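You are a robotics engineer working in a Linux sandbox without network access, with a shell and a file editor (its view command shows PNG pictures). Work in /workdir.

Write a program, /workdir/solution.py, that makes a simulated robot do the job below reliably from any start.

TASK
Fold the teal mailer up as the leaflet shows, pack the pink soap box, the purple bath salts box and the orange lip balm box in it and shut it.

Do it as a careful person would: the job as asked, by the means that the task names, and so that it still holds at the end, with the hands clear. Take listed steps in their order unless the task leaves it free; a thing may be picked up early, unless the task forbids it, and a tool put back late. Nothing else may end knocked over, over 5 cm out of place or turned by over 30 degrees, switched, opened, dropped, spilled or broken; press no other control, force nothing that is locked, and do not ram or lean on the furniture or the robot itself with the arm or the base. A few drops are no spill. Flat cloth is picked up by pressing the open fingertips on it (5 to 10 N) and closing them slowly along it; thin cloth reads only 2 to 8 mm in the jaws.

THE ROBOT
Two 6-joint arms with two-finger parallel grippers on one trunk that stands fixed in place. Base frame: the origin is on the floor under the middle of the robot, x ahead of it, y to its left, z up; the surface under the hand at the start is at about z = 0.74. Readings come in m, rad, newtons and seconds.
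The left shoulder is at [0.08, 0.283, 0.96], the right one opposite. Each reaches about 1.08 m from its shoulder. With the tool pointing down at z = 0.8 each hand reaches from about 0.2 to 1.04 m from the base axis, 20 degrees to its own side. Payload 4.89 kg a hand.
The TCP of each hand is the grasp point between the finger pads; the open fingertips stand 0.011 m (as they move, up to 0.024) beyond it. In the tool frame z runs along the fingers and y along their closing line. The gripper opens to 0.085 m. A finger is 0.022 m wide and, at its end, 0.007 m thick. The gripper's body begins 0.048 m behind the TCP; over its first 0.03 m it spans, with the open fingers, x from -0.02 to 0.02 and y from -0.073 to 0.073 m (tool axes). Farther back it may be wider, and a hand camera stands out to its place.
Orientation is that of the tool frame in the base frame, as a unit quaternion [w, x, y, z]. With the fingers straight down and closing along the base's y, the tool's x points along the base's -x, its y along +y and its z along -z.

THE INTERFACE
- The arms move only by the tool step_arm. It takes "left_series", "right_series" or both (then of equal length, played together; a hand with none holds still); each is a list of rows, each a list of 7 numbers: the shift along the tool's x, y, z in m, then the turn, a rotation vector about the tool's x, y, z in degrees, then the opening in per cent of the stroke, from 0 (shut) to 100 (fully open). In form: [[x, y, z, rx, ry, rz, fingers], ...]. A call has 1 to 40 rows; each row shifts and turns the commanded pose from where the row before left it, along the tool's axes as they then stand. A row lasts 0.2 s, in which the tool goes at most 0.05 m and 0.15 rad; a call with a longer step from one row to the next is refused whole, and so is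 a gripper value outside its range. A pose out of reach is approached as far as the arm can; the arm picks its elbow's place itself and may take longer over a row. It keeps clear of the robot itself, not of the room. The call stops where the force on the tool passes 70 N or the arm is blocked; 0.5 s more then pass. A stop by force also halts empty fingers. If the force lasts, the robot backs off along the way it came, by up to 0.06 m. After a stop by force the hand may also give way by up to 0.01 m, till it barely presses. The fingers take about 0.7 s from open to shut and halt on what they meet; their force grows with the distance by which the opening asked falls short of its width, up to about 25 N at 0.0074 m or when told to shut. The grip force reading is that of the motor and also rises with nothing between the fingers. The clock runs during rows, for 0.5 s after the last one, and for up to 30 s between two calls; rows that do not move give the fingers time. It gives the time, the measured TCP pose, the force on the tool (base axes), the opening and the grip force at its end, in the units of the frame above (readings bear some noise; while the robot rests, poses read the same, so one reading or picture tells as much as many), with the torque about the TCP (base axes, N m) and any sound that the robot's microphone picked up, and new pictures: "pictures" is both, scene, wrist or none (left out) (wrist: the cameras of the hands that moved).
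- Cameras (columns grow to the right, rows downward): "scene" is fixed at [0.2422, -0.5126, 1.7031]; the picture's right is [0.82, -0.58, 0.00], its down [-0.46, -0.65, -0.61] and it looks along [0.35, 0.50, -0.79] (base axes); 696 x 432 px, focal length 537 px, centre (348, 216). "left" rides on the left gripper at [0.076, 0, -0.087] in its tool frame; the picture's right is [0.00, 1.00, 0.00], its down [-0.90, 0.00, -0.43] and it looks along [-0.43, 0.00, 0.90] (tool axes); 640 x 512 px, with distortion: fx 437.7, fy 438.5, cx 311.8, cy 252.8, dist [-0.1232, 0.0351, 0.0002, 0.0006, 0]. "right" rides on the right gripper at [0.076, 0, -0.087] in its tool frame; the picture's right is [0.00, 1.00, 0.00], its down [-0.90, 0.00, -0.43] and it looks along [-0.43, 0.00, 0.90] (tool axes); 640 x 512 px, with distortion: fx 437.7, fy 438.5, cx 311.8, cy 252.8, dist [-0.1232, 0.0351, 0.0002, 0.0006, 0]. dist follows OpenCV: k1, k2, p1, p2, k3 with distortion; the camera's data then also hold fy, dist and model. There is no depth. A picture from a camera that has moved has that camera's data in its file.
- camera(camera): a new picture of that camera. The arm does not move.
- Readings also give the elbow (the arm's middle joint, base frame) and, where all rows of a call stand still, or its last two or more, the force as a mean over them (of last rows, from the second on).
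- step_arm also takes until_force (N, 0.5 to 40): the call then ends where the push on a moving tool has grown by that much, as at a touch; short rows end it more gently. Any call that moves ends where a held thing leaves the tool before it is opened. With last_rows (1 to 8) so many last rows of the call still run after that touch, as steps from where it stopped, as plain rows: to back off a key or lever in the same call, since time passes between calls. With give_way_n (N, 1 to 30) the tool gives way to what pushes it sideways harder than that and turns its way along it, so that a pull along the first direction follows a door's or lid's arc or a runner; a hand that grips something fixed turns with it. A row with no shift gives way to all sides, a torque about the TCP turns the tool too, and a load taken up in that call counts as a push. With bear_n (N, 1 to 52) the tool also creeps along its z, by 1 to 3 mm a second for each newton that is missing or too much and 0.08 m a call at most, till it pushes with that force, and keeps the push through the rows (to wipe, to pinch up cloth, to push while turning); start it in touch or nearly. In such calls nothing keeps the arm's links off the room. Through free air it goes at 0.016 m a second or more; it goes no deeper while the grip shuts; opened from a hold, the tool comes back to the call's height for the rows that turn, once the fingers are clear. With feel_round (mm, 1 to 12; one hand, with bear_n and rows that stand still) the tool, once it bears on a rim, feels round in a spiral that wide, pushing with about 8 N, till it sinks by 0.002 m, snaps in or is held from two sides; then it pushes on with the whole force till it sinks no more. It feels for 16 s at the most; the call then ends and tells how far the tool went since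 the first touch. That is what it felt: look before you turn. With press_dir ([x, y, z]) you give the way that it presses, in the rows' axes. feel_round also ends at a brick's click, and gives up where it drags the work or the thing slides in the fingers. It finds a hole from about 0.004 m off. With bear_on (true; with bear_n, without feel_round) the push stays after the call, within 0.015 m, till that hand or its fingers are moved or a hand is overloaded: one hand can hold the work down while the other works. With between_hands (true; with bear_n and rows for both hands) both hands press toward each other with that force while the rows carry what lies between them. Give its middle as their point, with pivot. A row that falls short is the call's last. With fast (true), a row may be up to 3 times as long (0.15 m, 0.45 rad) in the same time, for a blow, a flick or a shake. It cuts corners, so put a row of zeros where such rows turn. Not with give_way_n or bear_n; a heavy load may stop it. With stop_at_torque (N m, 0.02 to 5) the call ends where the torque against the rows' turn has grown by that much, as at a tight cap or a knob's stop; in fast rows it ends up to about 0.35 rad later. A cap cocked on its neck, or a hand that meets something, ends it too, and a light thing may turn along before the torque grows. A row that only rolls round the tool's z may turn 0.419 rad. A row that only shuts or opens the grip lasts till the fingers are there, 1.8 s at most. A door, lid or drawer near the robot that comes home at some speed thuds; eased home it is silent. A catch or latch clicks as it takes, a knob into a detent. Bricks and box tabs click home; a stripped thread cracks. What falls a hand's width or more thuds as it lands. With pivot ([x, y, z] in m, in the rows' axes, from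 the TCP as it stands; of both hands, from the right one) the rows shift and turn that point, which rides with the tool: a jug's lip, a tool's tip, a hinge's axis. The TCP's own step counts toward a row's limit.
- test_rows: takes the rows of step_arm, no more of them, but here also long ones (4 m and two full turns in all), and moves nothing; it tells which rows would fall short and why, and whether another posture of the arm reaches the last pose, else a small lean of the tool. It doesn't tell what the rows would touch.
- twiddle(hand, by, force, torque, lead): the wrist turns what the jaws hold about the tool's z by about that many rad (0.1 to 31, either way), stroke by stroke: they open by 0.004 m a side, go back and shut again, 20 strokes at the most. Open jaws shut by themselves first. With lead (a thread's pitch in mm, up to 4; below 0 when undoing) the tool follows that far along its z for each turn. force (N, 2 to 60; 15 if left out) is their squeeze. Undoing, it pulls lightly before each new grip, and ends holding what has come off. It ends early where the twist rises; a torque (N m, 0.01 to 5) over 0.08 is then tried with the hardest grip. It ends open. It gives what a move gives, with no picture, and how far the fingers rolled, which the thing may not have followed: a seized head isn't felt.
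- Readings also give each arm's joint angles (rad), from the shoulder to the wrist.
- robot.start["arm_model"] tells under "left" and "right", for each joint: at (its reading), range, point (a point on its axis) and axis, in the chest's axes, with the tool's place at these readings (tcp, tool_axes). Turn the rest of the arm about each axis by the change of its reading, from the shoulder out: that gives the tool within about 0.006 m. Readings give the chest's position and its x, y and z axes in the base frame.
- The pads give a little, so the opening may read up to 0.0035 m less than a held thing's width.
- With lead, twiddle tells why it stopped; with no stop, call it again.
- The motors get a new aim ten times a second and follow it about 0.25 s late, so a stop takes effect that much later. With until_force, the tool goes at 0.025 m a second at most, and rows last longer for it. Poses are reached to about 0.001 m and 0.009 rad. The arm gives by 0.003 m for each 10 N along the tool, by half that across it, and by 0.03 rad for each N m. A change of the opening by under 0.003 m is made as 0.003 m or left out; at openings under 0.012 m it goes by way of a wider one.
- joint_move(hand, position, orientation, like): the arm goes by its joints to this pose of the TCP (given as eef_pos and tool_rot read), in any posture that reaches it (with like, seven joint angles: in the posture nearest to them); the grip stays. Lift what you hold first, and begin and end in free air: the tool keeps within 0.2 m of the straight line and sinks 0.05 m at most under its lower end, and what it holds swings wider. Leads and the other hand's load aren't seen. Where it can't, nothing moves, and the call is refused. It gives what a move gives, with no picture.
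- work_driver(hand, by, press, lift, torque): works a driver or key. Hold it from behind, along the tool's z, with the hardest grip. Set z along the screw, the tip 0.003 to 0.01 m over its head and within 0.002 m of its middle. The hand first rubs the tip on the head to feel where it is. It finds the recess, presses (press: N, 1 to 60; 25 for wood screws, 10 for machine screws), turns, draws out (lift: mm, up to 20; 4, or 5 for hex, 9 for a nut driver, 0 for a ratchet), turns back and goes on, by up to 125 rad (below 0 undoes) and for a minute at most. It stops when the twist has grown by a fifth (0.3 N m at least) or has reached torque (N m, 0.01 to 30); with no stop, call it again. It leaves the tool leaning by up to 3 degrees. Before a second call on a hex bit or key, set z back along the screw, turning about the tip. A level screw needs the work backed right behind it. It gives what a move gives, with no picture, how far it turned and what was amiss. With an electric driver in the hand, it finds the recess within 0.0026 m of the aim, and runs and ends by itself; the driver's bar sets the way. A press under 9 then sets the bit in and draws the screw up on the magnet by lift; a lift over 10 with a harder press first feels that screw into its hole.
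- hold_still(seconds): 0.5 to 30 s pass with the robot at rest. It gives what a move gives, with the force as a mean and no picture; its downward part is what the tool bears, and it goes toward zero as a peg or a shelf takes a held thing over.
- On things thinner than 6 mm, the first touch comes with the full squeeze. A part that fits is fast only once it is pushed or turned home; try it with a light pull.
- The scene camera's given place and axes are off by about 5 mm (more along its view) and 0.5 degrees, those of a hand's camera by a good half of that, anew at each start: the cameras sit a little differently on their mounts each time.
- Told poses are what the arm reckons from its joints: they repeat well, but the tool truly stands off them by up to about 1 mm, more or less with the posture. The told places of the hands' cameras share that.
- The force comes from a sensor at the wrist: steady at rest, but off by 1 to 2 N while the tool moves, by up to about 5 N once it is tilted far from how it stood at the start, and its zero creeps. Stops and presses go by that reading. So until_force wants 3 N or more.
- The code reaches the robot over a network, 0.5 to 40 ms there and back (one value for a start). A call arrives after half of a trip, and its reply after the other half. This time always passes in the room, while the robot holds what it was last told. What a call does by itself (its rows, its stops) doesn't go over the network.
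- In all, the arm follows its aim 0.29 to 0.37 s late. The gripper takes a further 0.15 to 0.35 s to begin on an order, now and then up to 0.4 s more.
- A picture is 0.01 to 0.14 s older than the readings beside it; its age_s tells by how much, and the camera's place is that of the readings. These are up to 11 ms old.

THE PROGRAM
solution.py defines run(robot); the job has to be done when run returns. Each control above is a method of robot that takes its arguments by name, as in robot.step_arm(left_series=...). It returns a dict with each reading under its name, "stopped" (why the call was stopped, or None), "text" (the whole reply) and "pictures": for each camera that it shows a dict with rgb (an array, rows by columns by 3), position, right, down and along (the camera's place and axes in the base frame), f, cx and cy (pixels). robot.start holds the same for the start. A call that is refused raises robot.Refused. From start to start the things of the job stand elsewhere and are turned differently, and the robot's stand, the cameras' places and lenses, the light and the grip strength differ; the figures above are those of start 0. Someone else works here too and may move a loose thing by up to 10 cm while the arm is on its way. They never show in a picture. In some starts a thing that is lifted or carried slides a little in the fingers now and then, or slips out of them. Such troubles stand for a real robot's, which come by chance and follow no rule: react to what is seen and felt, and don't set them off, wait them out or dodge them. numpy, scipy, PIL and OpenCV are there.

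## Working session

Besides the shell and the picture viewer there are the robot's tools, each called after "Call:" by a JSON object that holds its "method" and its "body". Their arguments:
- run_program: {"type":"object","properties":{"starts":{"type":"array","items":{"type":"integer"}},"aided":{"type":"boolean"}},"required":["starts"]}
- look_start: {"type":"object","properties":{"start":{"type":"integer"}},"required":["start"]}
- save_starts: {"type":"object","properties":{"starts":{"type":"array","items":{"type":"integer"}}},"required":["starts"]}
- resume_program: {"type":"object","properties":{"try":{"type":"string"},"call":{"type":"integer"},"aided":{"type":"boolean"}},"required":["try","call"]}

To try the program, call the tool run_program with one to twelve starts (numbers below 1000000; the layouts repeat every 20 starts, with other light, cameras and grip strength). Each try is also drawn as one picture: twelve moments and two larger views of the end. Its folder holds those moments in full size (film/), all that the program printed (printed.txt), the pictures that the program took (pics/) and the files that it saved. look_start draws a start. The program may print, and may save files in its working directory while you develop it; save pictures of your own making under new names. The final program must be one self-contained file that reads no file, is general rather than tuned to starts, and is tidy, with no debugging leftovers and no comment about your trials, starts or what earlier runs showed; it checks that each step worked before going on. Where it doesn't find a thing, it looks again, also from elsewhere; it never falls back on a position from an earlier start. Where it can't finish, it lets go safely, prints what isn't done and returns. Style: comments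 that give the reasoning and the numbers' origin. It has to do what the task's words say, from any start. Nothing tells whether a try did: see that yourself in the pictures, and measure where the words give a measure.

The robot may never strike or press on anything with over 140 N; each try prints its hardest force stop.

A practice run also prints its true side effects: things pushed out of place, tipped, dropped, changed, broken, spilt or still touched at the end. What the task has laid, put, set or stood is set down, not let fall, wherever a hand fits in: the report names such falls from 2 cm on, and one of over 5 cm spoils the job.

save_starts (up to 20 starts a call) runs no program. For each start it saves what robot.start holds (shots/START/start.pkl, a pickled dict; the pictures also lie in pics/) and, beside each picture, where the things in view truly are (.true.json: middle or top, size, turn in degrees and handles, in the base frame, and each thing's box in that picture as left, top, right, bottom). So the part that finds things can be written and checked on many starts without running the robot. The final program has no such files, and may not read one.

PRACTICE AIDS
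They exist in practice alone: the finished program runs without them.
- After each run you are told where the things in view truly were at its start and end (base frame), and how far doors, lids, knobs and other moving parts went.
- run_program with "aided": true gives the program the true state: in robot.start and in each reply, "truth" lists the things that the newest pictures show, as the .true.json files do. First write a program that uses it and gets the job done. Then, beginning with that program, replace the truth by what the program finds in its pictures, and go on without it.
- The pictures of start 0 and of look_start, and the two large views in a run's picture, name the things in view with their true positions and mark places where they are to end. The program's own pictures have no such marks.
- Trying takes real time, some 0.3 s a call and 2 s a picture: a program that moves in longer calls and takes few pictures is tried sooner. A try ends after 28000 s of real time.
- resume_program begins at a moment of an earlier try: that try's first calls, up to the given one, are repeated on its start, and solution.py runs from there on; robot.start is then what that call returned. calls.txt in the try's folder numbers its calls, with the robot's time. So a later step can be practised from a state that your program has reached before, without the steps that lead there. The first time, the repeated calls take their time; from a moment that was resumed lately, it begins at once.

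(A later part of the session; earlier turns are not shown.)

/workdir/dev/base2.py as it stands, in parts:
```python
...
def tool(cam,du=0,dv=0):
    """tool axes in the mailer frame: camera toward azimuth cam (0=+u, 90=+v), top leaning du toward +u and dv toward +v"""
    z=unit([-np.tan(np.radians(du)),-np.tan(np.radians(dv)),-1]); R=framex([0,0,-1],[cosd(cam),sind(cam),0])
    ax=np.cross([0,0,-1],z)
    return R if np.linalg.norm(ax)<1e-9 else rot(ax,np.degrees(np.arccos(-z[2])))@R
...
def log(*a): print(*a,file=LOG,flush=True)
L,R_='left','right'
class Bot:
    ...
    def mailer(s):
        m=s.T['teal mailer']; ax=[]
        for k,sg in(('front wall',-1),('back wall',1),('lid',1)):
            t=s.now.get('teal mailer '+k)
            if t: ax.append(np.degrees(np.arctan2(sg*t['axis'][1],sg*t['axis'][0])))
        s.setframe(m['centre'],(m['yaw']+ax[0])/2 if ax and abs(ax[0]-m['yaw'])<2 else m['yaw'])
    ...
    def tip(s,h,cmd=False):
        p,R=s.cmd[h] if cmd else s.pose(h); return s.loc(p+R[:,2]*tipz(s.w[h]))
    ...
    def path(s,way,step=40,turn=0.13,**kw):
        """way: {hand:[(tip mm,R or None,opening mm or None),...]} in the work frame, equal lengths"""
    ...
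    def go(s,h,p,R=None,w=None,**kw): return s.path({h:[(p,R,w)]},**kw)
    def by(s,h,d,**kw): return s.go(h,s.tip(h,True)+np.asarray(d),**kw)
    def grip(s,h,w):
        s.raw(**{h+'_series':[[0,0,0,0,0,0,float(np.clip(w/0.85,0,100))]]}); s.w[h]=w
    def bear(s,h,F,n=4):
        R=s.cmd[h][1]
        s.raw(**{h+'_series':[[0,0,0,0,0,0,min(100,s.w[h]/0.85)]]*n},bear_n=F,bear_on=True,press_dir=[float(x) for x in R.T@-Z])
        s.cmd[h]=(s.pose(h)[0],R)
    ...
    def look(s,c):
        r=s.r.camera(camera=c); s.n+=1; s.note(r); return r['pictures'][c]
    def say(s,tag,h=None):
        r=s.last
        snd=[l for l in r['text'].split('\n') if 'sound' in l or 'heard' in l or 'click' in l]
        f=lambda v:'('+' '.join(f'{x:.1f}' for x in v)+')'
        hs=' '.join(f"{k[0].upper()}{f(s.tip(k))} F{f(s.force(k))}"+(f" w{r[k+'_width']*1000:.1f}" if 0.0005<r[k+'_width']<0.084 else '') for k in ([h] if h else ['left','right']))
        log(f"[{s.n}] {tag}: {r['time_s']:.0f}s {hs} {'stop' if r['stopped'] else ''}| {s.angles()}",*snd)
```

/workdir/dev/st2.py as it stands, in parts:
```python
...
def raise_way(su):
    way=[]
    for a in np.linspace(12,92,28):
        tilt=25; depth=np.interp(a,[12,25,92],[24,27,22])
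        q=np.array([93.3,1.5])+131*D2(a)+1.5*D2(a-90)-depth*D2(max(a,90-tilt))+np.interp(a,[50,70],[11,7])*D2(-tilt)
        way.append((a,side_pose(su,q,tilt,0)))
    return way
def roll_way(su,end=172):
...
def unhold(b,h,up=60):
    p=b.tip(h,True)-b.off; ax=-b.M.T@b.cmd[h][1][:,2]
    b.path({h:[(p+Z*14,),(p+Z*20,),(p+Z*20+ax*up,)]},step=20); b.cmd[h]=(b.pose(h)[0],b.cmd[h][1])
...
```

```bash
/workdir/dev/L
```

```text
[2] raise: 264s R(97.5 -0.2 108.3) F(2.3 0.4 1.4) | M(-3 1 1) y-0 F=72 B=70 Ro=59 Rt=18 Ri=48 LFe=82 RFe=82 LBe=78 RBe=78
[5] on ears: 270s L(-97.5 0.9 60.5) F(-0.3 -0.3 6.6) w56.7 | M(0 0 1) y-0 F=79 B=74 lid=3 Rt=6 Ri=24
[6] closing: 286s L(-98.3 -0.3 56.8) F(-0.3 -0.3 4.9) w44.4 | M(0 0 1) y-0 F=85 B=82 LBe=77
[7] closing: 298s L(-98.3 -0.5 53.1) F(-0.1 -0.7 7.6) w32.7 | M(0 0 1) y-0 F=90 B=88 lid=0
[8] closing: 299s L(-98.0 0.1 50.7) F(-1.0 -1.7 13.6) w20.4 | M(0 0 1) y-0 B=90 lid=-2
[9] held: 301s L(-97.7 0.3 48.1) F(-1.1 -2.4 22.0) w20.4 | M(0 0 1) y-0 F=92 B=92 lid=-7
[10] roll: 303s R(90.5 -0.1 102.5) F(1.2 -0.1 0.2) w29.1 | M(0 0 1) y-0 
[11] roll: 306s R(81.0 -0.1 82.3) F(1.2 -0.4 0.7) w51.6 | M(0 0 1) y-0 Ro=0
[12] roll: 308s R(72.4 -0.1 61.5) F(2.1 -0.3 3.9) w57.9 | M(0 0 1) y-0 
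[13] roll: 310s R(71.6 0.5 43.0) F(0.3 0.1 0.1) w53.7 | M(-1 1 2) y1 Ro=8 RFe=90 LBe=79 RBe=89
[14] roll: 312s R(76.7 0.1 31.0) F(0.4 -0.1 0.5) w38.7 | M(-1 1 2) y1 
[15] roll: 313s R(87.7 -0.0 22.6) F(-0.1 0.2 0.0) w18.0 | M(-1 1 2) y1 
[18] pinch: 316s R(89.4 -0.1 22.3) F(-2.8 1.0 0.1) w3.3 | M(-1 1 2) y1 
39.7
[19] open: 318s R(90.3 -0.1 23.1) F(-0.3 -0.4 0.1) w30.0 | M(-1 1 2) y1 
OFF 21 left 12 ['head pan, tilt: [0.192, 0.915]']
[21] up: 320s L(-97.3 -1.1 85.7) F(0.3 -0.4 -0.2) w19.2 R(89.8 0.3 111.9) F(0.1 -0.2 0.1) w30.0 | M(-1 1 1) y1 F=80 B=77 lid=-1 RFe=82 RBe=78
```

```bash
cd /workdir; ls; ls dev runs
```

```text
dev
pics
runs
shots
solution.py
start0
view
dev:
L
base0.py
base1.py
base2.py
chk.py
e.py
geo.py
model.py
st.py
st2.py

runs:
002_start5
003_start19
004_start19
005_start19
006_start19
007_start19
008_start19
009_start19
010_start19
011_start19
012_start19
013_start19
014_start19
015_start19
016_start19
017_start19
018_start19
019_start19
020_start19
021_start19
022_start19
023_start19
024_start19
025_start19
026_start19
027_start19
028_start19
029_start19
030_start19
031_start19
032_start19
033_start19
034_start19
```

```bash
cd /workdir; cat dev/base2.py; echo ------; cat dev/st.py; echo ------; cat dev/st2.py; echo -----; cat dev/e.py
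```

```text
import numpy as np, cv2, pickle, time
from scipy.spatial.transform import Rotation as Rot
np.set_printoptions(precision=4,suppress=True,linewidth=200)
def quat2R(q): return Rot.from_quat([q[1],q[2],q[3],q[0]]).as_matrix()
def unit(v): v=np.asarray(v,float); return v/np.linalg.norm(v)
def framex(z,x):
    z=unit(z); x=np.asarray(x,float); x=unit(x-z*(x@z)); return np.column_stack([x,np.cross(z,x),z])
def rot(ax,deg): return Rot.from_rotvec(unit(ax)*np.radians(deg)).as_matrix()
def sind(a): return np.sin(np.radians(a))
def cosd(a): return np.cos(np.radians(a))
Z=np.array([0,0,1.])
def tipz(w): return (11+np.sqrt(57.3**2-(w/2-5.4)**2)-43.7)/1000
def tool(cam,du=0,dv=0):
    """tool axes in the mailer frame: camera toward azimuth cam (0=+u, 90=+v), top leaning du toward +u and dv toward +v"""
    z=unit([-np.tan(np.radians(du)),-np.tan(np.radians(dv)),-1]); R=framex([0,0,-1],[cosd(cam),sind(cam),0])
    ax=np.cross([0,0,-1],z)
    return R if np.linalg.norm(ax)<1e-9 else rot(ax,np.degrees(np.arccos(-z[2])))@R
SH={'front wall':'F','back wall':'B','lid':'lid','tuck flap':'tuck','left outer wall':'Lo','left wall top':'Lt','left inner wall':'Li','right outer wall':'Ro','right wall top':'Rt','right inner wall':'Ri','left front ear':'LFe','right front ear':'RFe','left back ear':'LBe','right back ear':'RBe','left lid wing':'Lw','right lid wing':'Rw'}
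LOG=open('log.txt','w')
def log(*a): print(*a,file=LOG,flush=True)
L,R_='left','right'
class Bot:
    def __init__(s,robot):
        s.r=robot; s.last=robot.start; s.T={}; s.n=0; s.A={}
        s.w={h:float(np.clip(robot.start[h+'_width']*1000,0,85)) for h in('left','right')}
        s.cmd={h:s.pose(h) for h in('left','right')}
        s.note(robot.start); s.setframe([0,0],0)
    def note(s,r):
        s.now={t['name']:t for t in r.get('truth',[])}
        s.T.update(s.now)
        s.A.update({v:s.now['teal mailer '+k]['now'] for k,v in SH.items() if 'teal mailer '+k in s.now})
    def setframe(s,xy,yaw):
        s.O=np.array([xy[0],xy[1],0.74]); s.M=rot(Z,yaw); s.yaw=yaw
    def mailer(s):
        m=s.T['teal mailer']; ax=[]
        for k,sg in(('front wall',-1),('back wall',1),('lid',1)):
            t=s.now.get('teal mailer '+k)
            if t: ax.append(np.degrees(np.arctan2(sg*t['axis'][1],sg*t['axis'][0])))
        s.setframe(m['centre'],(m['yaw']+ax[0])/2 if ax and abs(ax[0]-m['yaw'])<2 else m['yaw'])
    def P(s,p): return s.O+s.M@np.array(p,float)/1000
    def loc(s,p): return s.M.T@(p-s.O)*1000
    def angles(s):
        m=s.now.get('teal mailer')
        return (f"M({' '.join(f'{x:.0f}' for x in s.loc(np.array(m['centre'])))}) y{m['yaw']-s.yaw:.0f}{' t'+str(m['tilt']) if m['tilt'] else ''} " if m else '')+' '.join(f"{v}={s.now['teal mailer '+k]['now']:.0f}" for k,v in SH.items() if 'teal mailer '+k in s.now and s.fresh(v))
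    shown={}
    def fresh(s,v):
        if abs(s.A[v]-s.shown.get(v,0))<1.5: return False
        s.shown[v]=s.A[v]; return True
    def pose(s,h): return np.array(s.last[h+'_eef_pos']),quat2R(s.last[h+'_tool_rot'])
    def tip(s,h,cmd=False):
        p,R=s.cmd[h] if cmd else s.pose(h); return s.loc(p+R[:,2]*tipz(s.w[h]))
    def force(s,h): return s.M.T@s.last[h+'_force']
    def path(s,way,step=40,turn=0.13,**kw):
        """way: {hand:[(tip mm,R or None,opening mm or None),...]} in the work frame, equal lengths"""
        wk=[]; rows={h:[] for h in way}; poses={h:[] for h in way}
        cur={h:(s.cmd[h][0]+s.cmd[h][1][:,2]*tipz(s.w[h]),s.cmd[h][1],s.w[h]) for h in way}
        q7={h:s.last[h+'_joint angles'][6] for h in way}
        for k in range(max(len(v) for v in way.values())):
            n=1; goal={}; st={}
            for h in way:
                p0,R0,w0=cur[h]; p,R,w=(list(way[h][min(k,len(way[h])-1)])+[None,None])[:3]
                p=p0 if p is None else s.P(p); R=R0 if R is None else s.M@R; w=w0 if w is None else w; goal[h]=p,R,w
                ax=np.cross(R0[:,2],R[:,2]); sw=ax/max(np.linalg.norm(ax),1e-12)*np.arctan2(np.linalg.norm(ax),R0[:,2]@R[:,2])
                T=(Rot.from_rotvec(sw).as_matrix()@R0).T@R; tw=np.arctan2(T[1,0],T[0,0]); sg=1 if h=='right' else -1
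                if abs(tw)>1.5: tw=min((tw,tw-np.sign(tw)*2*np.pi),key=lambda t:abs(q7[h]+sg*t))
                q7[h]+=sg*tw; st[h]=sw,tw
                ang=np.hypot(np.linalg.norm(sw),tw); d=np.linalg.norm(p-p0)
                n=int(max(n,np.ceil(d*1000/step-1e-6),np.ceil(ang/turn-1e-6),np.ceil((d+ang*0.025+abs(tipz(w)-tipz(w0)))/0.048)))
            wk+=[k]*n
            for h in way:
                p0,R0,w0=cur[h]; p,R,w=goal[h]
                sw,tw=st[h]; Rc=R0; pc=p0-R0[:,2]*tipz(w0)
                for i in range(1,n+1):
                    Rn=Rot.from_rotvec(sw*i/n).as_matrix()@R0@Rot.from_rotvec([0,0,tw*i/n]).as_matrix(); wn=w0+(w-w0)*i/n; pn=p0+(p-p0)*i/n-Rn[:,2]*tipz(wn)
                    rows[h].append([float(x) for x in list(Rc.T@(pn-pc))+list(Rot.from_matrix(Rc.T@Rn).as_rotvec(degrees=True))+[np.clip(wn/0.85,0,100)]]); poses[h].append((pn,Rn,wn)); Rc,pc=Rn,pn
                cur[h]=goal[h]
        N=len(rows[h])
        for i in range(0,N,40):
            s.raw(**{h+'_series':rows[h][i:i+40] for h in way},**kw)
            for h in way:
                pn,Rn,w=poses[h][min(i+40,N)-1]; s.cmd[h]=(pn,Rn); s.w[h]=w
            short=[l for l in s.last['text'].split('\n') if 'as far as' in l or 'short' in l or 'clear' in l]
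            if s.last['stopped'] or short or 'bear_n' in kw:
                for h in way:
                    s.cmd[h]=(s.pose(h)[0],s.cmd[h][1]) if ('until_force' in kw or not s.last['stopped']) and not short else s.pose(h)
                if 'left the tool' in (s.last['stopped'] or ''):
                    log('left-the-tool',s.n,s.last['stopped'][:40])
                    row=int(s.last['stopped'].split('row ')[1].split()[0]); k=wk[i+row-1]
                    return s.path({h:v[min(k,len(v)-1):] for h,v in way.items()},step,turn,**kw)
                if short or (s.last['stopped'] and 'until_force' not in kw):
                    log('STOP',s.n,s.last['stopped'],short); raise RuntimeError('stop')
                if s.last['stopped']: break
            for h in way:
                e=np.linalg.norm(s.pose(h)[0]-s.cmd[h][0])
                if 0.0015<e and np.linalg.norm(s.last[h+'_force'])<2.5: s.cmd[h]=(s.pose(h)[0],s.cmd[h][1])
                if e>0.012: log('OFF',s.n,h,round(e*1000),[l for l in s.last['text'].split('\n') if not l.startswith(('left','right','chest','time_s','truth'))])
        return s.last
    def go(s,h,p,R=None,w=None,**kw): return s.path({h:[(p,R,w)]},**kw)
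    def by(s,h,d,**kw): return s.go(h,s.tip(h,True)+np.asarray(d),**kw)
    def grip(s,h,w):
        s.raw(**{h+'_series':[[0,0,0,0,0,0,float(np.clip(w/0.85,0,100))]]}); s.w[h]=w
    def bear(s,h,F,n=4):
        R=s.cmd[h][1]
        s.raw(**{h+'_series':[[0,0,0,0,0,0,min(100,s.w[h]/0.85)]]*n},bear_n=F,bear_on=True,press_dir=[float(x) for x in R.T@-Z])
        s.cmd[h]=(s.pose(h)[0],R)
    def raw(s,**kw):
        s.last=s.r.step_arm(**kw); s.n+=1; s.note(s.last); return s.last
    def look(s,c):
        r=s.r.camera(camera=c); s.n+=1; s.note(r); return r['pictures'][c]
    def say(s,tag,h=None):
        r=s.last
        snd=[l for l in r['text'].split('\n') if 'sound' in l or 'heard' in l or 'click' in l]
        f=lambda v:'('+' '.join(f'{x:.1f}' for x in v)+')'
        hs=' '.join(f"{k[0].upper()}{f(s.tip(k))} F{f(s.force(k))}"+(f" w{r[k+'_width']*1000:.1f}" if 0.0005<r[k+'_width']<0.084 else '') for k in ([h] if h else ['left','right']))
        log(f"[{s.n}] {tag}: {r['time_s']:.0f}s {hs} {'stop' if r['stopped'] else ''}| {s.angles()}",*snd)
------
def near(a,b,per=180): return b+(a-b+per/2)%per-per/2
def shift_box(b,h,name,xy,yaw=None):
    t=b.T[name]; b.setframe([0,0],0); c=np.array(t['centre'])*1000; W=t['size'][1]*1000
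    cam=near(t['yaw'],180); cam2=cam if yaw is None else near(yaw,cam)
    b.go(h,[c[0],c[1],80],tool(cam),W+24); b.path({h:[([c[0],c[1],20],),([c[0],c[1],9],)]},step=20)
    b.grip(h,W-3); b.say('grip',h); log(b.last[h+'_grasp_force'])
    z=b.tip(h,True)[2]
    b.path({h:[([c[0],c[1],60],),([xy[0],xy[1],60],tool(cam2)),([xy[0],xy[1],z+10],)]}); b.go(h,[xy[0],xy[1],z+0.5],step=4); b.say('set',h)
    b.grip(h,W+16); b.by(h,[0,0,80]); log(b.T[name])
def drag(b,h,xy,yaw):
    for k in range(5):
        b.mailer(); p=b.loc(np.array([xy[0],xy[1],0.74])); dy=near(yaw-b.yaw,0,360)
        if np.hypot(*p[:2])<5 and abs(dy)<3: break
        b.go(h,[0,0,50],tool(-90),85); b.path({h:[([0,0,20],),([0,0,12],),([0,0,5],)]})
        b.bear(h,12); p[2]=b.tip(h)[2]-6
        b.by(h,[0,0,-6]); b.go(h,p*[1.1,1.1,1],tool(-90+dy*1.1),step=8,turn=0.05); b.say('dragged',h)
        b.by(h,[0,0,50])
def hold(b,h,p,R,F=35,w=85,z=3,brace=(0,0)):
    z+=7*np.hypot(*R[:2,2])
    b.path({h:[([p[0],p[1],z+30],R,w),([p[0],p[1],z+12],),([p[0],p[1],z+3],)]},step=30); b.bear(h,F); b.say('hold',h)
    for k in range(2):
        e=b.force(h)*[1,1,0]+[*brace,0]
        if np.linalg.norm(e)<2: break
        b.path({h:[(b.tip(h,True)+e/4,),(None,),(None,)]},bear_n=F,bear_on=True,press_dir=[float(x) for x in -R.T@Z]); b.say('null',h)
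class Flap:
    """poses for the finger whose inner face carries a panel's free edge"""
    def __init__(s,hinge,out,r,cam):
        s.h=np.array([*hinge,1.5]); s.o=np.array([*out,0.]); s.r=r; s.cam=cam
    def dirn(s,a): return s.o*cosd(a)+Z*sind(a)
    def R(s,tilt): return tool(s.cam,tilt*s.o[0],tilt*s.o[1])
    def at(s,a,tilt,depth,w,shrink=0,shift=0):
        edge=s.h+(s.r-shrink)*s.dirn(a)+1.5*s.dirn(a-90)
        corner=edge-depth*s.dirn(max(a,90-tilt))
        return (corner+s.dirn(180-tilt)*w/2+shift,s.R(tilt),w)
    def seq(s,keys,da,shift=0):
        k=np.array(keys,float); A=np.linspace(k[0,0],k[-1,0],int(abs(k[-1,0]-k[0,0])/da)+2)[1:]; o=np.argsort(k[:,0])
        return [s.at(a,*[np.interp(a,k[o,0],k[o,i]) for i in range(1,k.shape[1])],shift=shift) for a in A]
def engage(b,h,f,F=8):
    p,R,w=f.at(0,5,0,50,-4)
    b.path({h:[(p+Z*40,R,w),(p+Z*14,),(p+Z*7,),(p+Z*3,)]},step=30); b.bear(h,3,6); b.say('table',h)
    b.path({h:[(None,)]*8},bear_n=F,press_dir=[float(x) for x in -R.T@f.o]); b.say('edge',h)
    d=b.tip(h,True)-f.at(0,5,0,50)[0]; log('shift',d); return d
def front(b):
    b.mailer(); RH=tool(90,0,25); b.path({L:[([-22,-110,100],tool(-180),50)],R_:[([0,20,60],RH,85)]})
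    hold(b,R_,(0,20),RH,brace=(0,-3))
    f=Flap((-22,-56.5),(0,-1),65,-180); d=engage(b,L,f)
    b.path({L:f.seq([(0,5,0,50),(14,5,0,50)],2,d)},bear_n=8,press_dir=[float(x) for x in -f.R(5).T@f.o]); b.say('lift')
    b.path({L:f.seq([(14,5,0,50),(30,22,4,50)],2,d)}); b.say('lift')
    b.path({L:f.seq([(30,22,4,50),(55,25,16,40),(90,30,16,26)],4,d)}); b.say('push')
    b.path({L:f.seq([(90,30,16,26),(135,40,16,24)],4,d)}); b.say('push')
    b.path({L:f.seq([(135,40,16,24),(66,20,16,40)],8,d)}); b.say('rel',L)
    b.by(L,[0,-20,50]); b.by(R_,[0,0,40]); b.say('done')
def back(b):
    b.mailer()
    b.path({L:[([-200,-50,120],tool(-180),50),([-200,150,120],)],R_:[([0,10,60],tool(-90,0,0),85)]})
    hold(b,R_,(0,10),tool(-90,0,0),brace=(0,2)); b.go(L,[0,270,60])
    f=Flap((0,56.5),(0,1),233.5,-180); d=engage(b,L,f,6)
    for k in ([(0,5,0,50,0),(3,5,0,50,1)],[(3,5,0,50,1),(10,5,0,50,2)],[(10,5,0,50,2),(20,5,0,50,2.5)],[(20,5,0,50,2.5),(40,8,0,50,3)],[(40,8,0,50,3),(62,10,20,50,0)],[(62,10,20,50,0),(30,8,20,50,0)]):
        b.path({L:f.seq(k,0.6 if k[0][0]<10 else 2,d)}); b.say('lift',L)
    b.path({R_:[([0,10,90],),([180,0,90],tool(0,20,0))]}); hold(b,R_,(180,0),tool(0,20,0)); b.mailer()
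    for k in ([(30,8,20,50),(90,10,22,50)],[(90,10,22,50),(120,10,22,50)],[(120,10,22,50),(135,10,22,50)],[(135,10,22,50),(140,10,22,50)],[(140,10,22,50),(66,10,22,50)]):
        b.path({L:f.seq(k,2.5)}); b.say('push')
    b.by(L,[0,0,60]); b.by(R_,[0,0,60]); b.say('done')
def run(robot):
    b=Bot(robot)
    shift_box(b,R_,'purple bath salts box',(640,-80),0)
    b.go(L,[500,450,200]); drag(b,R_,(0.44,0.15),-90); front(b); back(b)
------
def ear_tip(su,sv,wall,a,rho=36,r=28,off=10):
    up=np.array([0,sv*cosd(wall),sind(wall)]); inn=np.array([0,-sv*sind(wall),cosd(wall)]); U=np.array([su,0,0.])
    return np.array([su*90,sv*56.5,1.5])+r*up+rho*(U*cosd(a)+inn*sind(a))+off*(U*sind(a)-inn*cosd(a))
def ear_way(su,sv,wall,top=150):
    way=[]; K=[-15,30,60,100,142]
    for a in list(np.linspace(-15 if sv>0 else -28,top,13))+[110,70]:
        if sv>0: cam,du,dv=[np.interp(a,K,k) for k in([90,75,60,40,30],[44,44,40,32,20],[0,-9,-20,-28,-28])]
        else: cam,du,dv=90,np.interp(a,[0,60],[8,15]),0
        way.append((a,(ear_tip(su,sv,wall,a,np.interp(a,[0,60],[42,37]),30,np.interp(a,[0,60],[13,10])),tool(-90+su*cam,su*du,dv),0)))
    return way
def D2(a): return np.array([cosd(a),sind(a)])
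def side_pose(su,q,tilt,w): return (np.array([su*q[0],0,q[1]]),tool(-90,su*tilt,0),w)
def raise_way(su):
    way=[]
    for a in np.linspace(12,92,28):
        tilt=25; depth=np.interp(a,[12,25,92],[24,27,22])
        q=np.array([93.3,1.5])+131*D2(a)+1.5*D2(a-90)-depth*D2(max(a,90-tilt))+np.interp(a,[50,70],[11,7])*D2(-tilt)
        way.append((a,side_pose(su,q,tilt,0)))
    return way
def roll_way(su,end=172):
    way=[]
    for f in np.linspace(0,end,36):
        hinge=np.array([93.3,1.5])+65*D2(91)+6.9*D2(91+min(f,90))
        rho=np.interp(f,[0,60,end],[42,42,44]); c=hinge+rho*D2(91+f)+1.5*D2(1+f)
        tilt=np.interp(f,[0,60,100,150],[25,25,22,0])
        # inner edge of the inner fingertip; its outer edge lies 5 mm further in and touches first until the panel is square to the tool
        tipin=c+np.interp(f,[70,110],[5,0])*D2(-tilt)
        w=np.interp(f,[0,15],[0,1])*max(0,(96.5-tipin[0])/cosd(tilt))+np.interp(f,[0,15,60,90],[0,8,8,0])
        way.append((f,side_pose(su,tipin+w/2*D2(-tilt),tilt,w)))
    return way
def hold(b,h,p,R,F=35,w=85,z=3,brace=(0,0)):
    z+=w/2*abs(R[2,1])+11*abs(R[2,0])
    b.path({h:[([p[0],p[1],z+30],R,w),([p[0],p[1],z+12],),([p[0],p[1],z+3],)]},step=30); b.bear(h,F)
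    b.off=np.zeros(3)
    for k in range(2):
        e=b.force(h)*[1,1,0]+[*brace,0]
        if np.linalg.norm(e)<2.5: break
        b.path({h:[(b.tip(h,True)+e/4,),(None,),(None,)]},bear_n=F,bear_on=True,press_dir=[float(x) for x in -R.T@Z]); b.off+=e/4
    b.say('hold',h)
def unhold(b,h,up=60):
    p=b.tip(h,True)-b.off; ax=-b.M.T@b.cmd[h][1][:,2]
    b.path({h:[(p+Z*14,),(p+Z*20,),(p+Z*20+ax*up,)]},step=20); b.cmd[h]=(b.pose(h)[0],b.cmd[h][1])
def scoop(b,h,f,legs):
    R=f.R(0); pd=[float(x) for x in -R.T@f.o]
    at=lambda a:f.h+f.r*f.dirn(a)+1.5*f.dirn(a+90)-3*Z+5*f.o
    p=at(0)+4*f.o
    b.path({h:[(p+Z*40,R,0),(p+Z*14,),(p+Z*7,),(p+Z*3,)]},step=30); b.bear(h,3,6)
    b.path({h:[(None,)]*(8 if legs[0][1]>10 else 14)},bear_n=legs[0][1]+1,press_dir=pd); b.say('edge',h)
    a0=0
    for a1,F in legs:
        d=(b.tip(h,True)-at(a0))*[1,1,0]; log('shift',d)
        b.path({h:[(at(a)+d,) for a in np.linspace(a0,a1,int((a1-a0)/3)+1)[1:]]},bear_n=F,press_dir=pd); b.say('lift',h); a0=a1
    b.path({h:[(at(a)+d+f.o*(a0-a)*0.2,) for a in np.linspace(a0,5,9)[1:]]}); b.say('rel',h)
def dwell(b,t): b.last=b.r.hold_still(seconds=t); b.n+=1; b.note(b.last)
def front(b):
    b.mailer(); RH=tool(90,0,25); b.path({L:[([-22,-125,100],tool(-180),0)],R_:[([0,20,60],RH,85)]})
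    hold(b,R_,(0,20),RH,brace=(0,-3))
    f=Flap((-22,-56.5),(0,-1),65,-180); scoop(b,L,f,[(42,12)])
    b.path({L:[f.at(8,30,5,30,-8),f.at(8,30,5,30)]+f.seq([(8,30,5,30),(20,30,13,30),(55,30,16,30),(90,30,16,26)],4)}); b.say('push')
    b.path({L:f.seq([(90,30,16,26),(142,42,16,24)],4)}); dwell(b,4); b.say('push')
    b.path({L:f.seq([(142,42,16,24),(66,20,16,40)],8)}); b.say('rel',L)
    b.by(L,[0,-20,50]); unhold(b,R_); b.say('done')
def back(b):
    b.mailer(); RH=tool(-90,0,-20)
    b.path({L:[([-200,-50,120],tool(-180),0),([-200,150,120],)],R_:[([0,20,120],),([0,160,120],RH,85)]})
    hold(b,R_,(0,160),RH,brace=(0,3)); b.go(L,[0,300,60])
    f=Flap((0,231),(0,1),59,-180); scoop(b,L,f,[(42,12)])
    t=15; unhold(b,R_,20); b.go(R_,[0,20,50],tool(-90)); hold(b,R_,(0,20),tool(-90)); b.mailer()
    e=np.array([174.5+59*cosd(t),59*sind(t)]); a=np.degrees(np.arctan2(e[1],e[0]))
    f=Flap((0,56.5),(0,1),np.hypot(*e),-180)
    b.path({L:[f.at(a,22,14,50,-8),f.at(a,22,14,50)]}); b.say('under',L)
    b.path({L:f.seq([(a,22,14,50,0),(15,22,20,50,1),(30,22,20,50,2),(65,15,22,50,2),],2.5)}); b.say('lift',L)
    b.path({L:f.seq([(65,15,22,50,2),(36,20,22,50,2)],4)}); b.say('lift',L)
    unhold(b,R_); b.path({R_:[([180,0,90],tool(0,20,0))]}); hold(b,R_,(180,0),tool(0,20,0)); b.mailer()
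    b.path({L:f.seq([(36,20,22,50),(90,10,22,50),(150,0,22,50)],3)}); dwell(b,4); b.say('push')
    b.path({L:f.seq([(150,0,22,50),(72,10,22,50)],5)}); b.say('rel')
    b.by(L,[0,0,60]); unhold(b,R_); b.say('done')
def park(b,h):
    su=1 if h==R_ else -1
    b.go(h,[su*210,-40,200],tool(-90+90*su))
def ears(b,su,svs=(1,-1)):
    h,g=(R_,L) if su>0 else (L,R_); b.mailer()
    RH=tool(-90-90*su,-18*su,-2)
    if len(svs)>1: b.path({g:[([-su*70,-30,180],RH,24),([-su*50,-4,70],)]}); hold(b,g,(-38*su,0),RH,w=24); b.mailer()
    for sv in svs:
        W=[w for a,w in ear_way(su,sv,77,146)]; p,R,w=W[0]
        b.path({h:([([su*175,20,70],R,0),([su*170,p[1],45],)] if sv>0 else [([su*135,-60,100],R,0),(p+Z*50,)])+W[:13]},step=15); dwell(b,3); b.say('ear',h)
        b.path({h:W[13:]+[(W[-1][0]+[su*45,-sv*10,60],)]}); b.say('ear',h)
def side(b,su,sc=True):
    h,g=(R_,L) if su>0 else (L,R_); b.mailer()
    if sc: b.go(h,[su*235,0,80],tool(-90),0); b.look(h); f=Flap((161.7*su,0),(su,0),67,-90); scoop(b,h,f,[(15,8),(35,12),(54,12)])
    W=[w for a,w in raise_way(su)]
    b.path({h:[([su*242,0,5],W[0][1],0),([su*235,0,5],),([su*230,0,5],),([su*225,0,5],)]}); b.say('under',h)
    for i in (0,5,10): b.path({h:W[i:i+5]}); b.say('raise',h)
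    b.path({h:W[15:]}); b.say('raise',h)
    W=[w for a,w in roll_way(su)]
    for i in range(0,36,6):
        b.path({h:W[i:i+6]}); b.say('roll',h)
    b.go(h,[su*90,0,22],None,8); b.grip(h,0); b.look('scene'); b.say('pinch',h); log(b.last['text'][:0],b.last[h+'_grasp_force'])
    b.grip(h,30); b.say('open',h); b.by(h,[0,0,90]); b.say('up',h); b.look(h)

def slide(b,h,xy,yaw=-90,u=0):
    for k in range(4):
        b.mailer(); p=b.loc(np.array([xy[0],xy[1],0.74])); dy=near(yaw-b.yaw,0,360)
        if np.hypot(*p[:2])<8 and abs(dy)<4: break
        b.path({h:[([u,-15,110],tool(-90,0,-12),70),([u,-5,20],),([u,-5,12],),([u,-5,5],)]})
        b.bear(h,18); p[2]=b.tip(h)[2]
        b.go(h,p*[1.05,1.05,1]+[u,-5,0],rot(Z,dy)@tool(-90,0,-12),step=8,turn=0.05); b.say('slid',h)
        b.by(h,[0,0,120])
-----
def earhold(b,g,su):
    u=su*97.5; R=tool(-90+90*su,0,-3)
    b.path({g:[([u*0.7,-10,130],R,56),([u,0,100],),([u,0,72],),([u,0,68],)]}); b.bear(g,14); b.say('on ears',g)
    z=b.tip(g)[2]
    for w0,w1 in((56,44),(44,32),(32,20)):
        W=[]
        for w in np.arange(w0-4,w1-1,-4): W+=[([u,0,z-12*((56-w)/36)**1.2],None,w),(None,)]
        b.path({g:W}); b.say('closing',g)
    b.bear(g,25); b.say('held',g)
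def run(robot):
    b=Bot(robot); b.look('scene'); b.mailer(); b.off=np.zeros(3); su=1; h=R_; g=L
    W=[w for a,w in raise_way(su)]
    b.path({h:[([su*242,0,5],W[0][1],0),([su*235,0,5],),([su*230,0,8],),([su*225,0,12],),([su*220,0,17],)]+W[3:]}); b.say('raise',h)
    unhold(b,g,100); b.mailer(); earhold(b,g,-su)
    W=[w for a,w in roll_way(su)]
    for i in range(0,36,6):
        b.path({h:W[i:i+6]}); b.say('roll',h)
    b.go(h,[su*90,0,22],None,8); b.grip(h,0); b.look('scene'); b.say('pinch',h); log(b.last[h+'_grasp_force'])
    b.grip(h,30); b.say('open',h); b.by(h,[0,0,90]); b.by(g,[0,0,50]); b.say('up'); b.look(h)
```

```bash
cd /workdir
cat > dev/e.py <<'E'
def earhold(b,g,su):
    u=su*97.5; R=tool(-90+90*su,0,-3)
    b.path({g:[([u*0.7,-10,130],R,56),([u,0,100],),([u,0,72],),([u,0,68],)]}); b.bear(g,14); b.say('on ears',g)
    z=b.tip(g)[2]
    W=[]
    for w in np.arange(52,19,-4): W+=[([u,0,z-12*((56-w)/36)**1.2],None,w),(None,)]
    b.path({g:W}); b.say('closing',g)
    b.bear(g,25); b.say('held',g)
def run(robot):
    b=Bot(robot); b.look('scene'); b.mailer(); b.off=np.zeros(3); su=1; h=R_; g=L
    W=[w for a,w in raise_way(su)]
    b.path({h:[([su*242,0,5],W[0][1],0),([su*235,0,5],),([su*230,0,8],),([su*225,0,12],),([su*220,0,17],)]+W[3:]}); b.say('raise',h)
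    W=[w for a,w in roll_way(su)]
    b.path({h:W[:14]}); b.say('roll',h)
    b.path({h:W[14:22]}); b.say('roll',h)
    b.path({h:W[22:28]}); b.say('roll',h)
    unhold(b,g,100); b.look('scene'); b.say('free'); b.mailer(); earhold(b,g,-su); b.say('both')
    for i in range(28,36,4):
        b.path({h:W[i:i+4]}); b.say('roll',h)
    b.go(h,[su*90,0,22],None,8); b.grip(h,0); b.look('scene'); b.say('pinch',h); log(b.last[h+'_grasp_force'])
    b.by(h,[0,0,-6],step=2); b.say('down',h)
    b.grip(h,30); b.say('open',h); b.by(h,[0,0,90]); b.by(g,[0,0,50]); b.say('up'); b.look(h)
E
cat dev/base2.py dev/st.py dev/st2.py dev/e.py > solution.py; cat dev/L
```

```text
#!/bin/bash
cat $(ls -d /workdir/runs/* | tail -1)/log.txt
```

Call:
{"method": "resume_program", "body": {"try": "032_start19", "call": 118, "aided": true}}

```text
start 19: the program ran to its end; ended at 309 s after 22 calls; force stops 0; side effects: none; picture: runs/035_start19/film.png
truly, at the start (base frame, m): teal mailer middle [0.442, 0.231, 0.741], turned -87.0 degrees; pink soap box middle [0.66, 0.445, 0.75], turned 78.0 degrees; teal mailer inside top [0.446, 0.232, 0.743], turned -87.0 degrees; purple bath salts box middle [0.641, 0.035, 0.749], turned -85.0 degrees; orange lip balm box middle [0.652, -0.165, 0.749], turned -42.0 degrees; teal mailer left lid wing middle [0.613, 0.347, 0.741], turned to 0.0 degrees (shut 90.0, open 0.0); teal mailer left back ear middle [0.523, 0.351, 0.741], turned to 0.0 degrees (shut 90.0, open 0.0); teal mailer right lid wing middle [0.625, 0.136, 0.741], turned to 0.0 degrees (shut 90.0, open 0.0); teal mailer right inner wall middle [0.454, 0.034, 0.741], turned to 0.0 degrees (shut 90.0, open 0.0); teal mailer right back ear middle [0.536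, 0.121, 0.741], turned to 0.0 degrees (shut 90.0, open 0.0); teal mailer right wall top middle [0.452, 0.07, 0.741], turned to 0.0 degrees (shut 90.0, open 0.0); teal mailer left wall top middle [0.433, 0.393, 0.741], turned to 0.0 degrees (shut 90.0, open 0.0); teal mailer left inner wall middle [0.431, 0.428, 0.741], turned to 0.0 degrees (shut 90.0, open 0.0); teal mailer left outer wall middle [0.435, 0.357, 0.741], turned to -0.0 degrees (shut 90.0, open 0.0); teal mailer lid middle [0.619, 0.241, 0.741], turned to -0.0 degrees (shut 90.0, open 0.0); mailer leaflet middle [0.877, -0.288, 0.873], turned -89.0 degrees
truly, at the end (base frame, m): teal mailer middle [0.444, 0.075, 0.741], turned -88.0 degrees; teal mailer inside top [0.448, 0.076, 0.743], turned -88.0 degrees; teal mailer right inner wall middle [0.448, -0.03, 0.812], turned to 78.9 degrees (shut 90.0, open 0.0); teal mailer left front ear middle [0.402, 0.167, 0.777], turned to 82.2 degrees (shut 90.0, open 0.0); teal mailer left back ear middle [0.479, 0.172, 0.778], turned to 78.3 degrees (shut 90.0, open 0.0); teal mailer right wall top middle [0.449, -0.059, 0.796], turned to 26.5 degrees (shut 90.0, open 0.0); teal mailer right lid wing middle [0.534, -0.027, 0.858], turned to -0.4 degrees (shut 90.0, open 0.0); teal mailer right front ear middle [0.41, -0.019, 0.777], turned to 82.5 degrees (shut 90.0, open 0.0); teal mailer right back ear middle [0.487, -0.018, 0.778], turned to 78.3 degrees (shut 90.0, open 0.0); teal mailer right outer wall middle [0.448, -0.038, 0.767], turned to 51.7 degrees (shut 90.0, open 0.0); teal mailer left outer wall middle [0.438, 0.201, 0.742], turned to 0.2 degrees (shut 90.0, open 0.0); teal mailer lid middle [0.529, 0.079, 0.858], turned to -1.2 degrees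 (shut 90.0, open 0.0); teal mailer left wall top middle [0.437, 0.237, 0.742], turned to -0.0 degrees (shut 90.0, open 0.0); teal mailer front wall middle [0.381, 0.073, 0.773], turned to 79.5 degrees (shut 90.0, open 0.0); teal mailer back wall middle [0.508, 0.078, 0.773], turned to 76.5 degrees (shut 90.0, open 0.0); teal mailer left inner wall middle [0.435, 0.272, 0.742], turned to -0.0 degrees (shut 90.0, open 0.0)
truly, parts that move: teal mailer left lid wing turns from 90 (shut) to 0 (open) degrees: 0 at the start, -1 to 0.1 on the way, -1 at the end; teal mailer left back ear turns from 90 (shut) to 0 (open) degrees: 0 at the start, 0 to 78.5 on the way, 78.3 at the end; teal mailer right lid wing turns from 90 (shut) to 0 (open) degrees: 0 at the start, -0.4 to 0.1 on the way, -0.4 at the end; teal mailer right inner wall turns from 90 (shut) to 0 (open) degrees: 0 at the start, 0 to 136.6 on the way, 78.9 at the end; teal mailer right back ear turns from 90 (shut) to 0 (open) degrees: 0 at the start, 0 to 90.2 on the way, 78.3 at the end; teal mailer right wall top turns from 90 (shut) to 0 (open) degrees: 0 at the start, 0 to 57.1 on the way, 26.5 at the end; teal mailer left wall top turns from 90 (shut) to 0 (open) degrees: 0 at the start, -0.1 to 0 on the way, -0 at the end; teal mailer left inner wall turns from 90 (shut) to 0 (open) degrees: 0 at the start, 0 to 0 on the way, -0 at the end
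```

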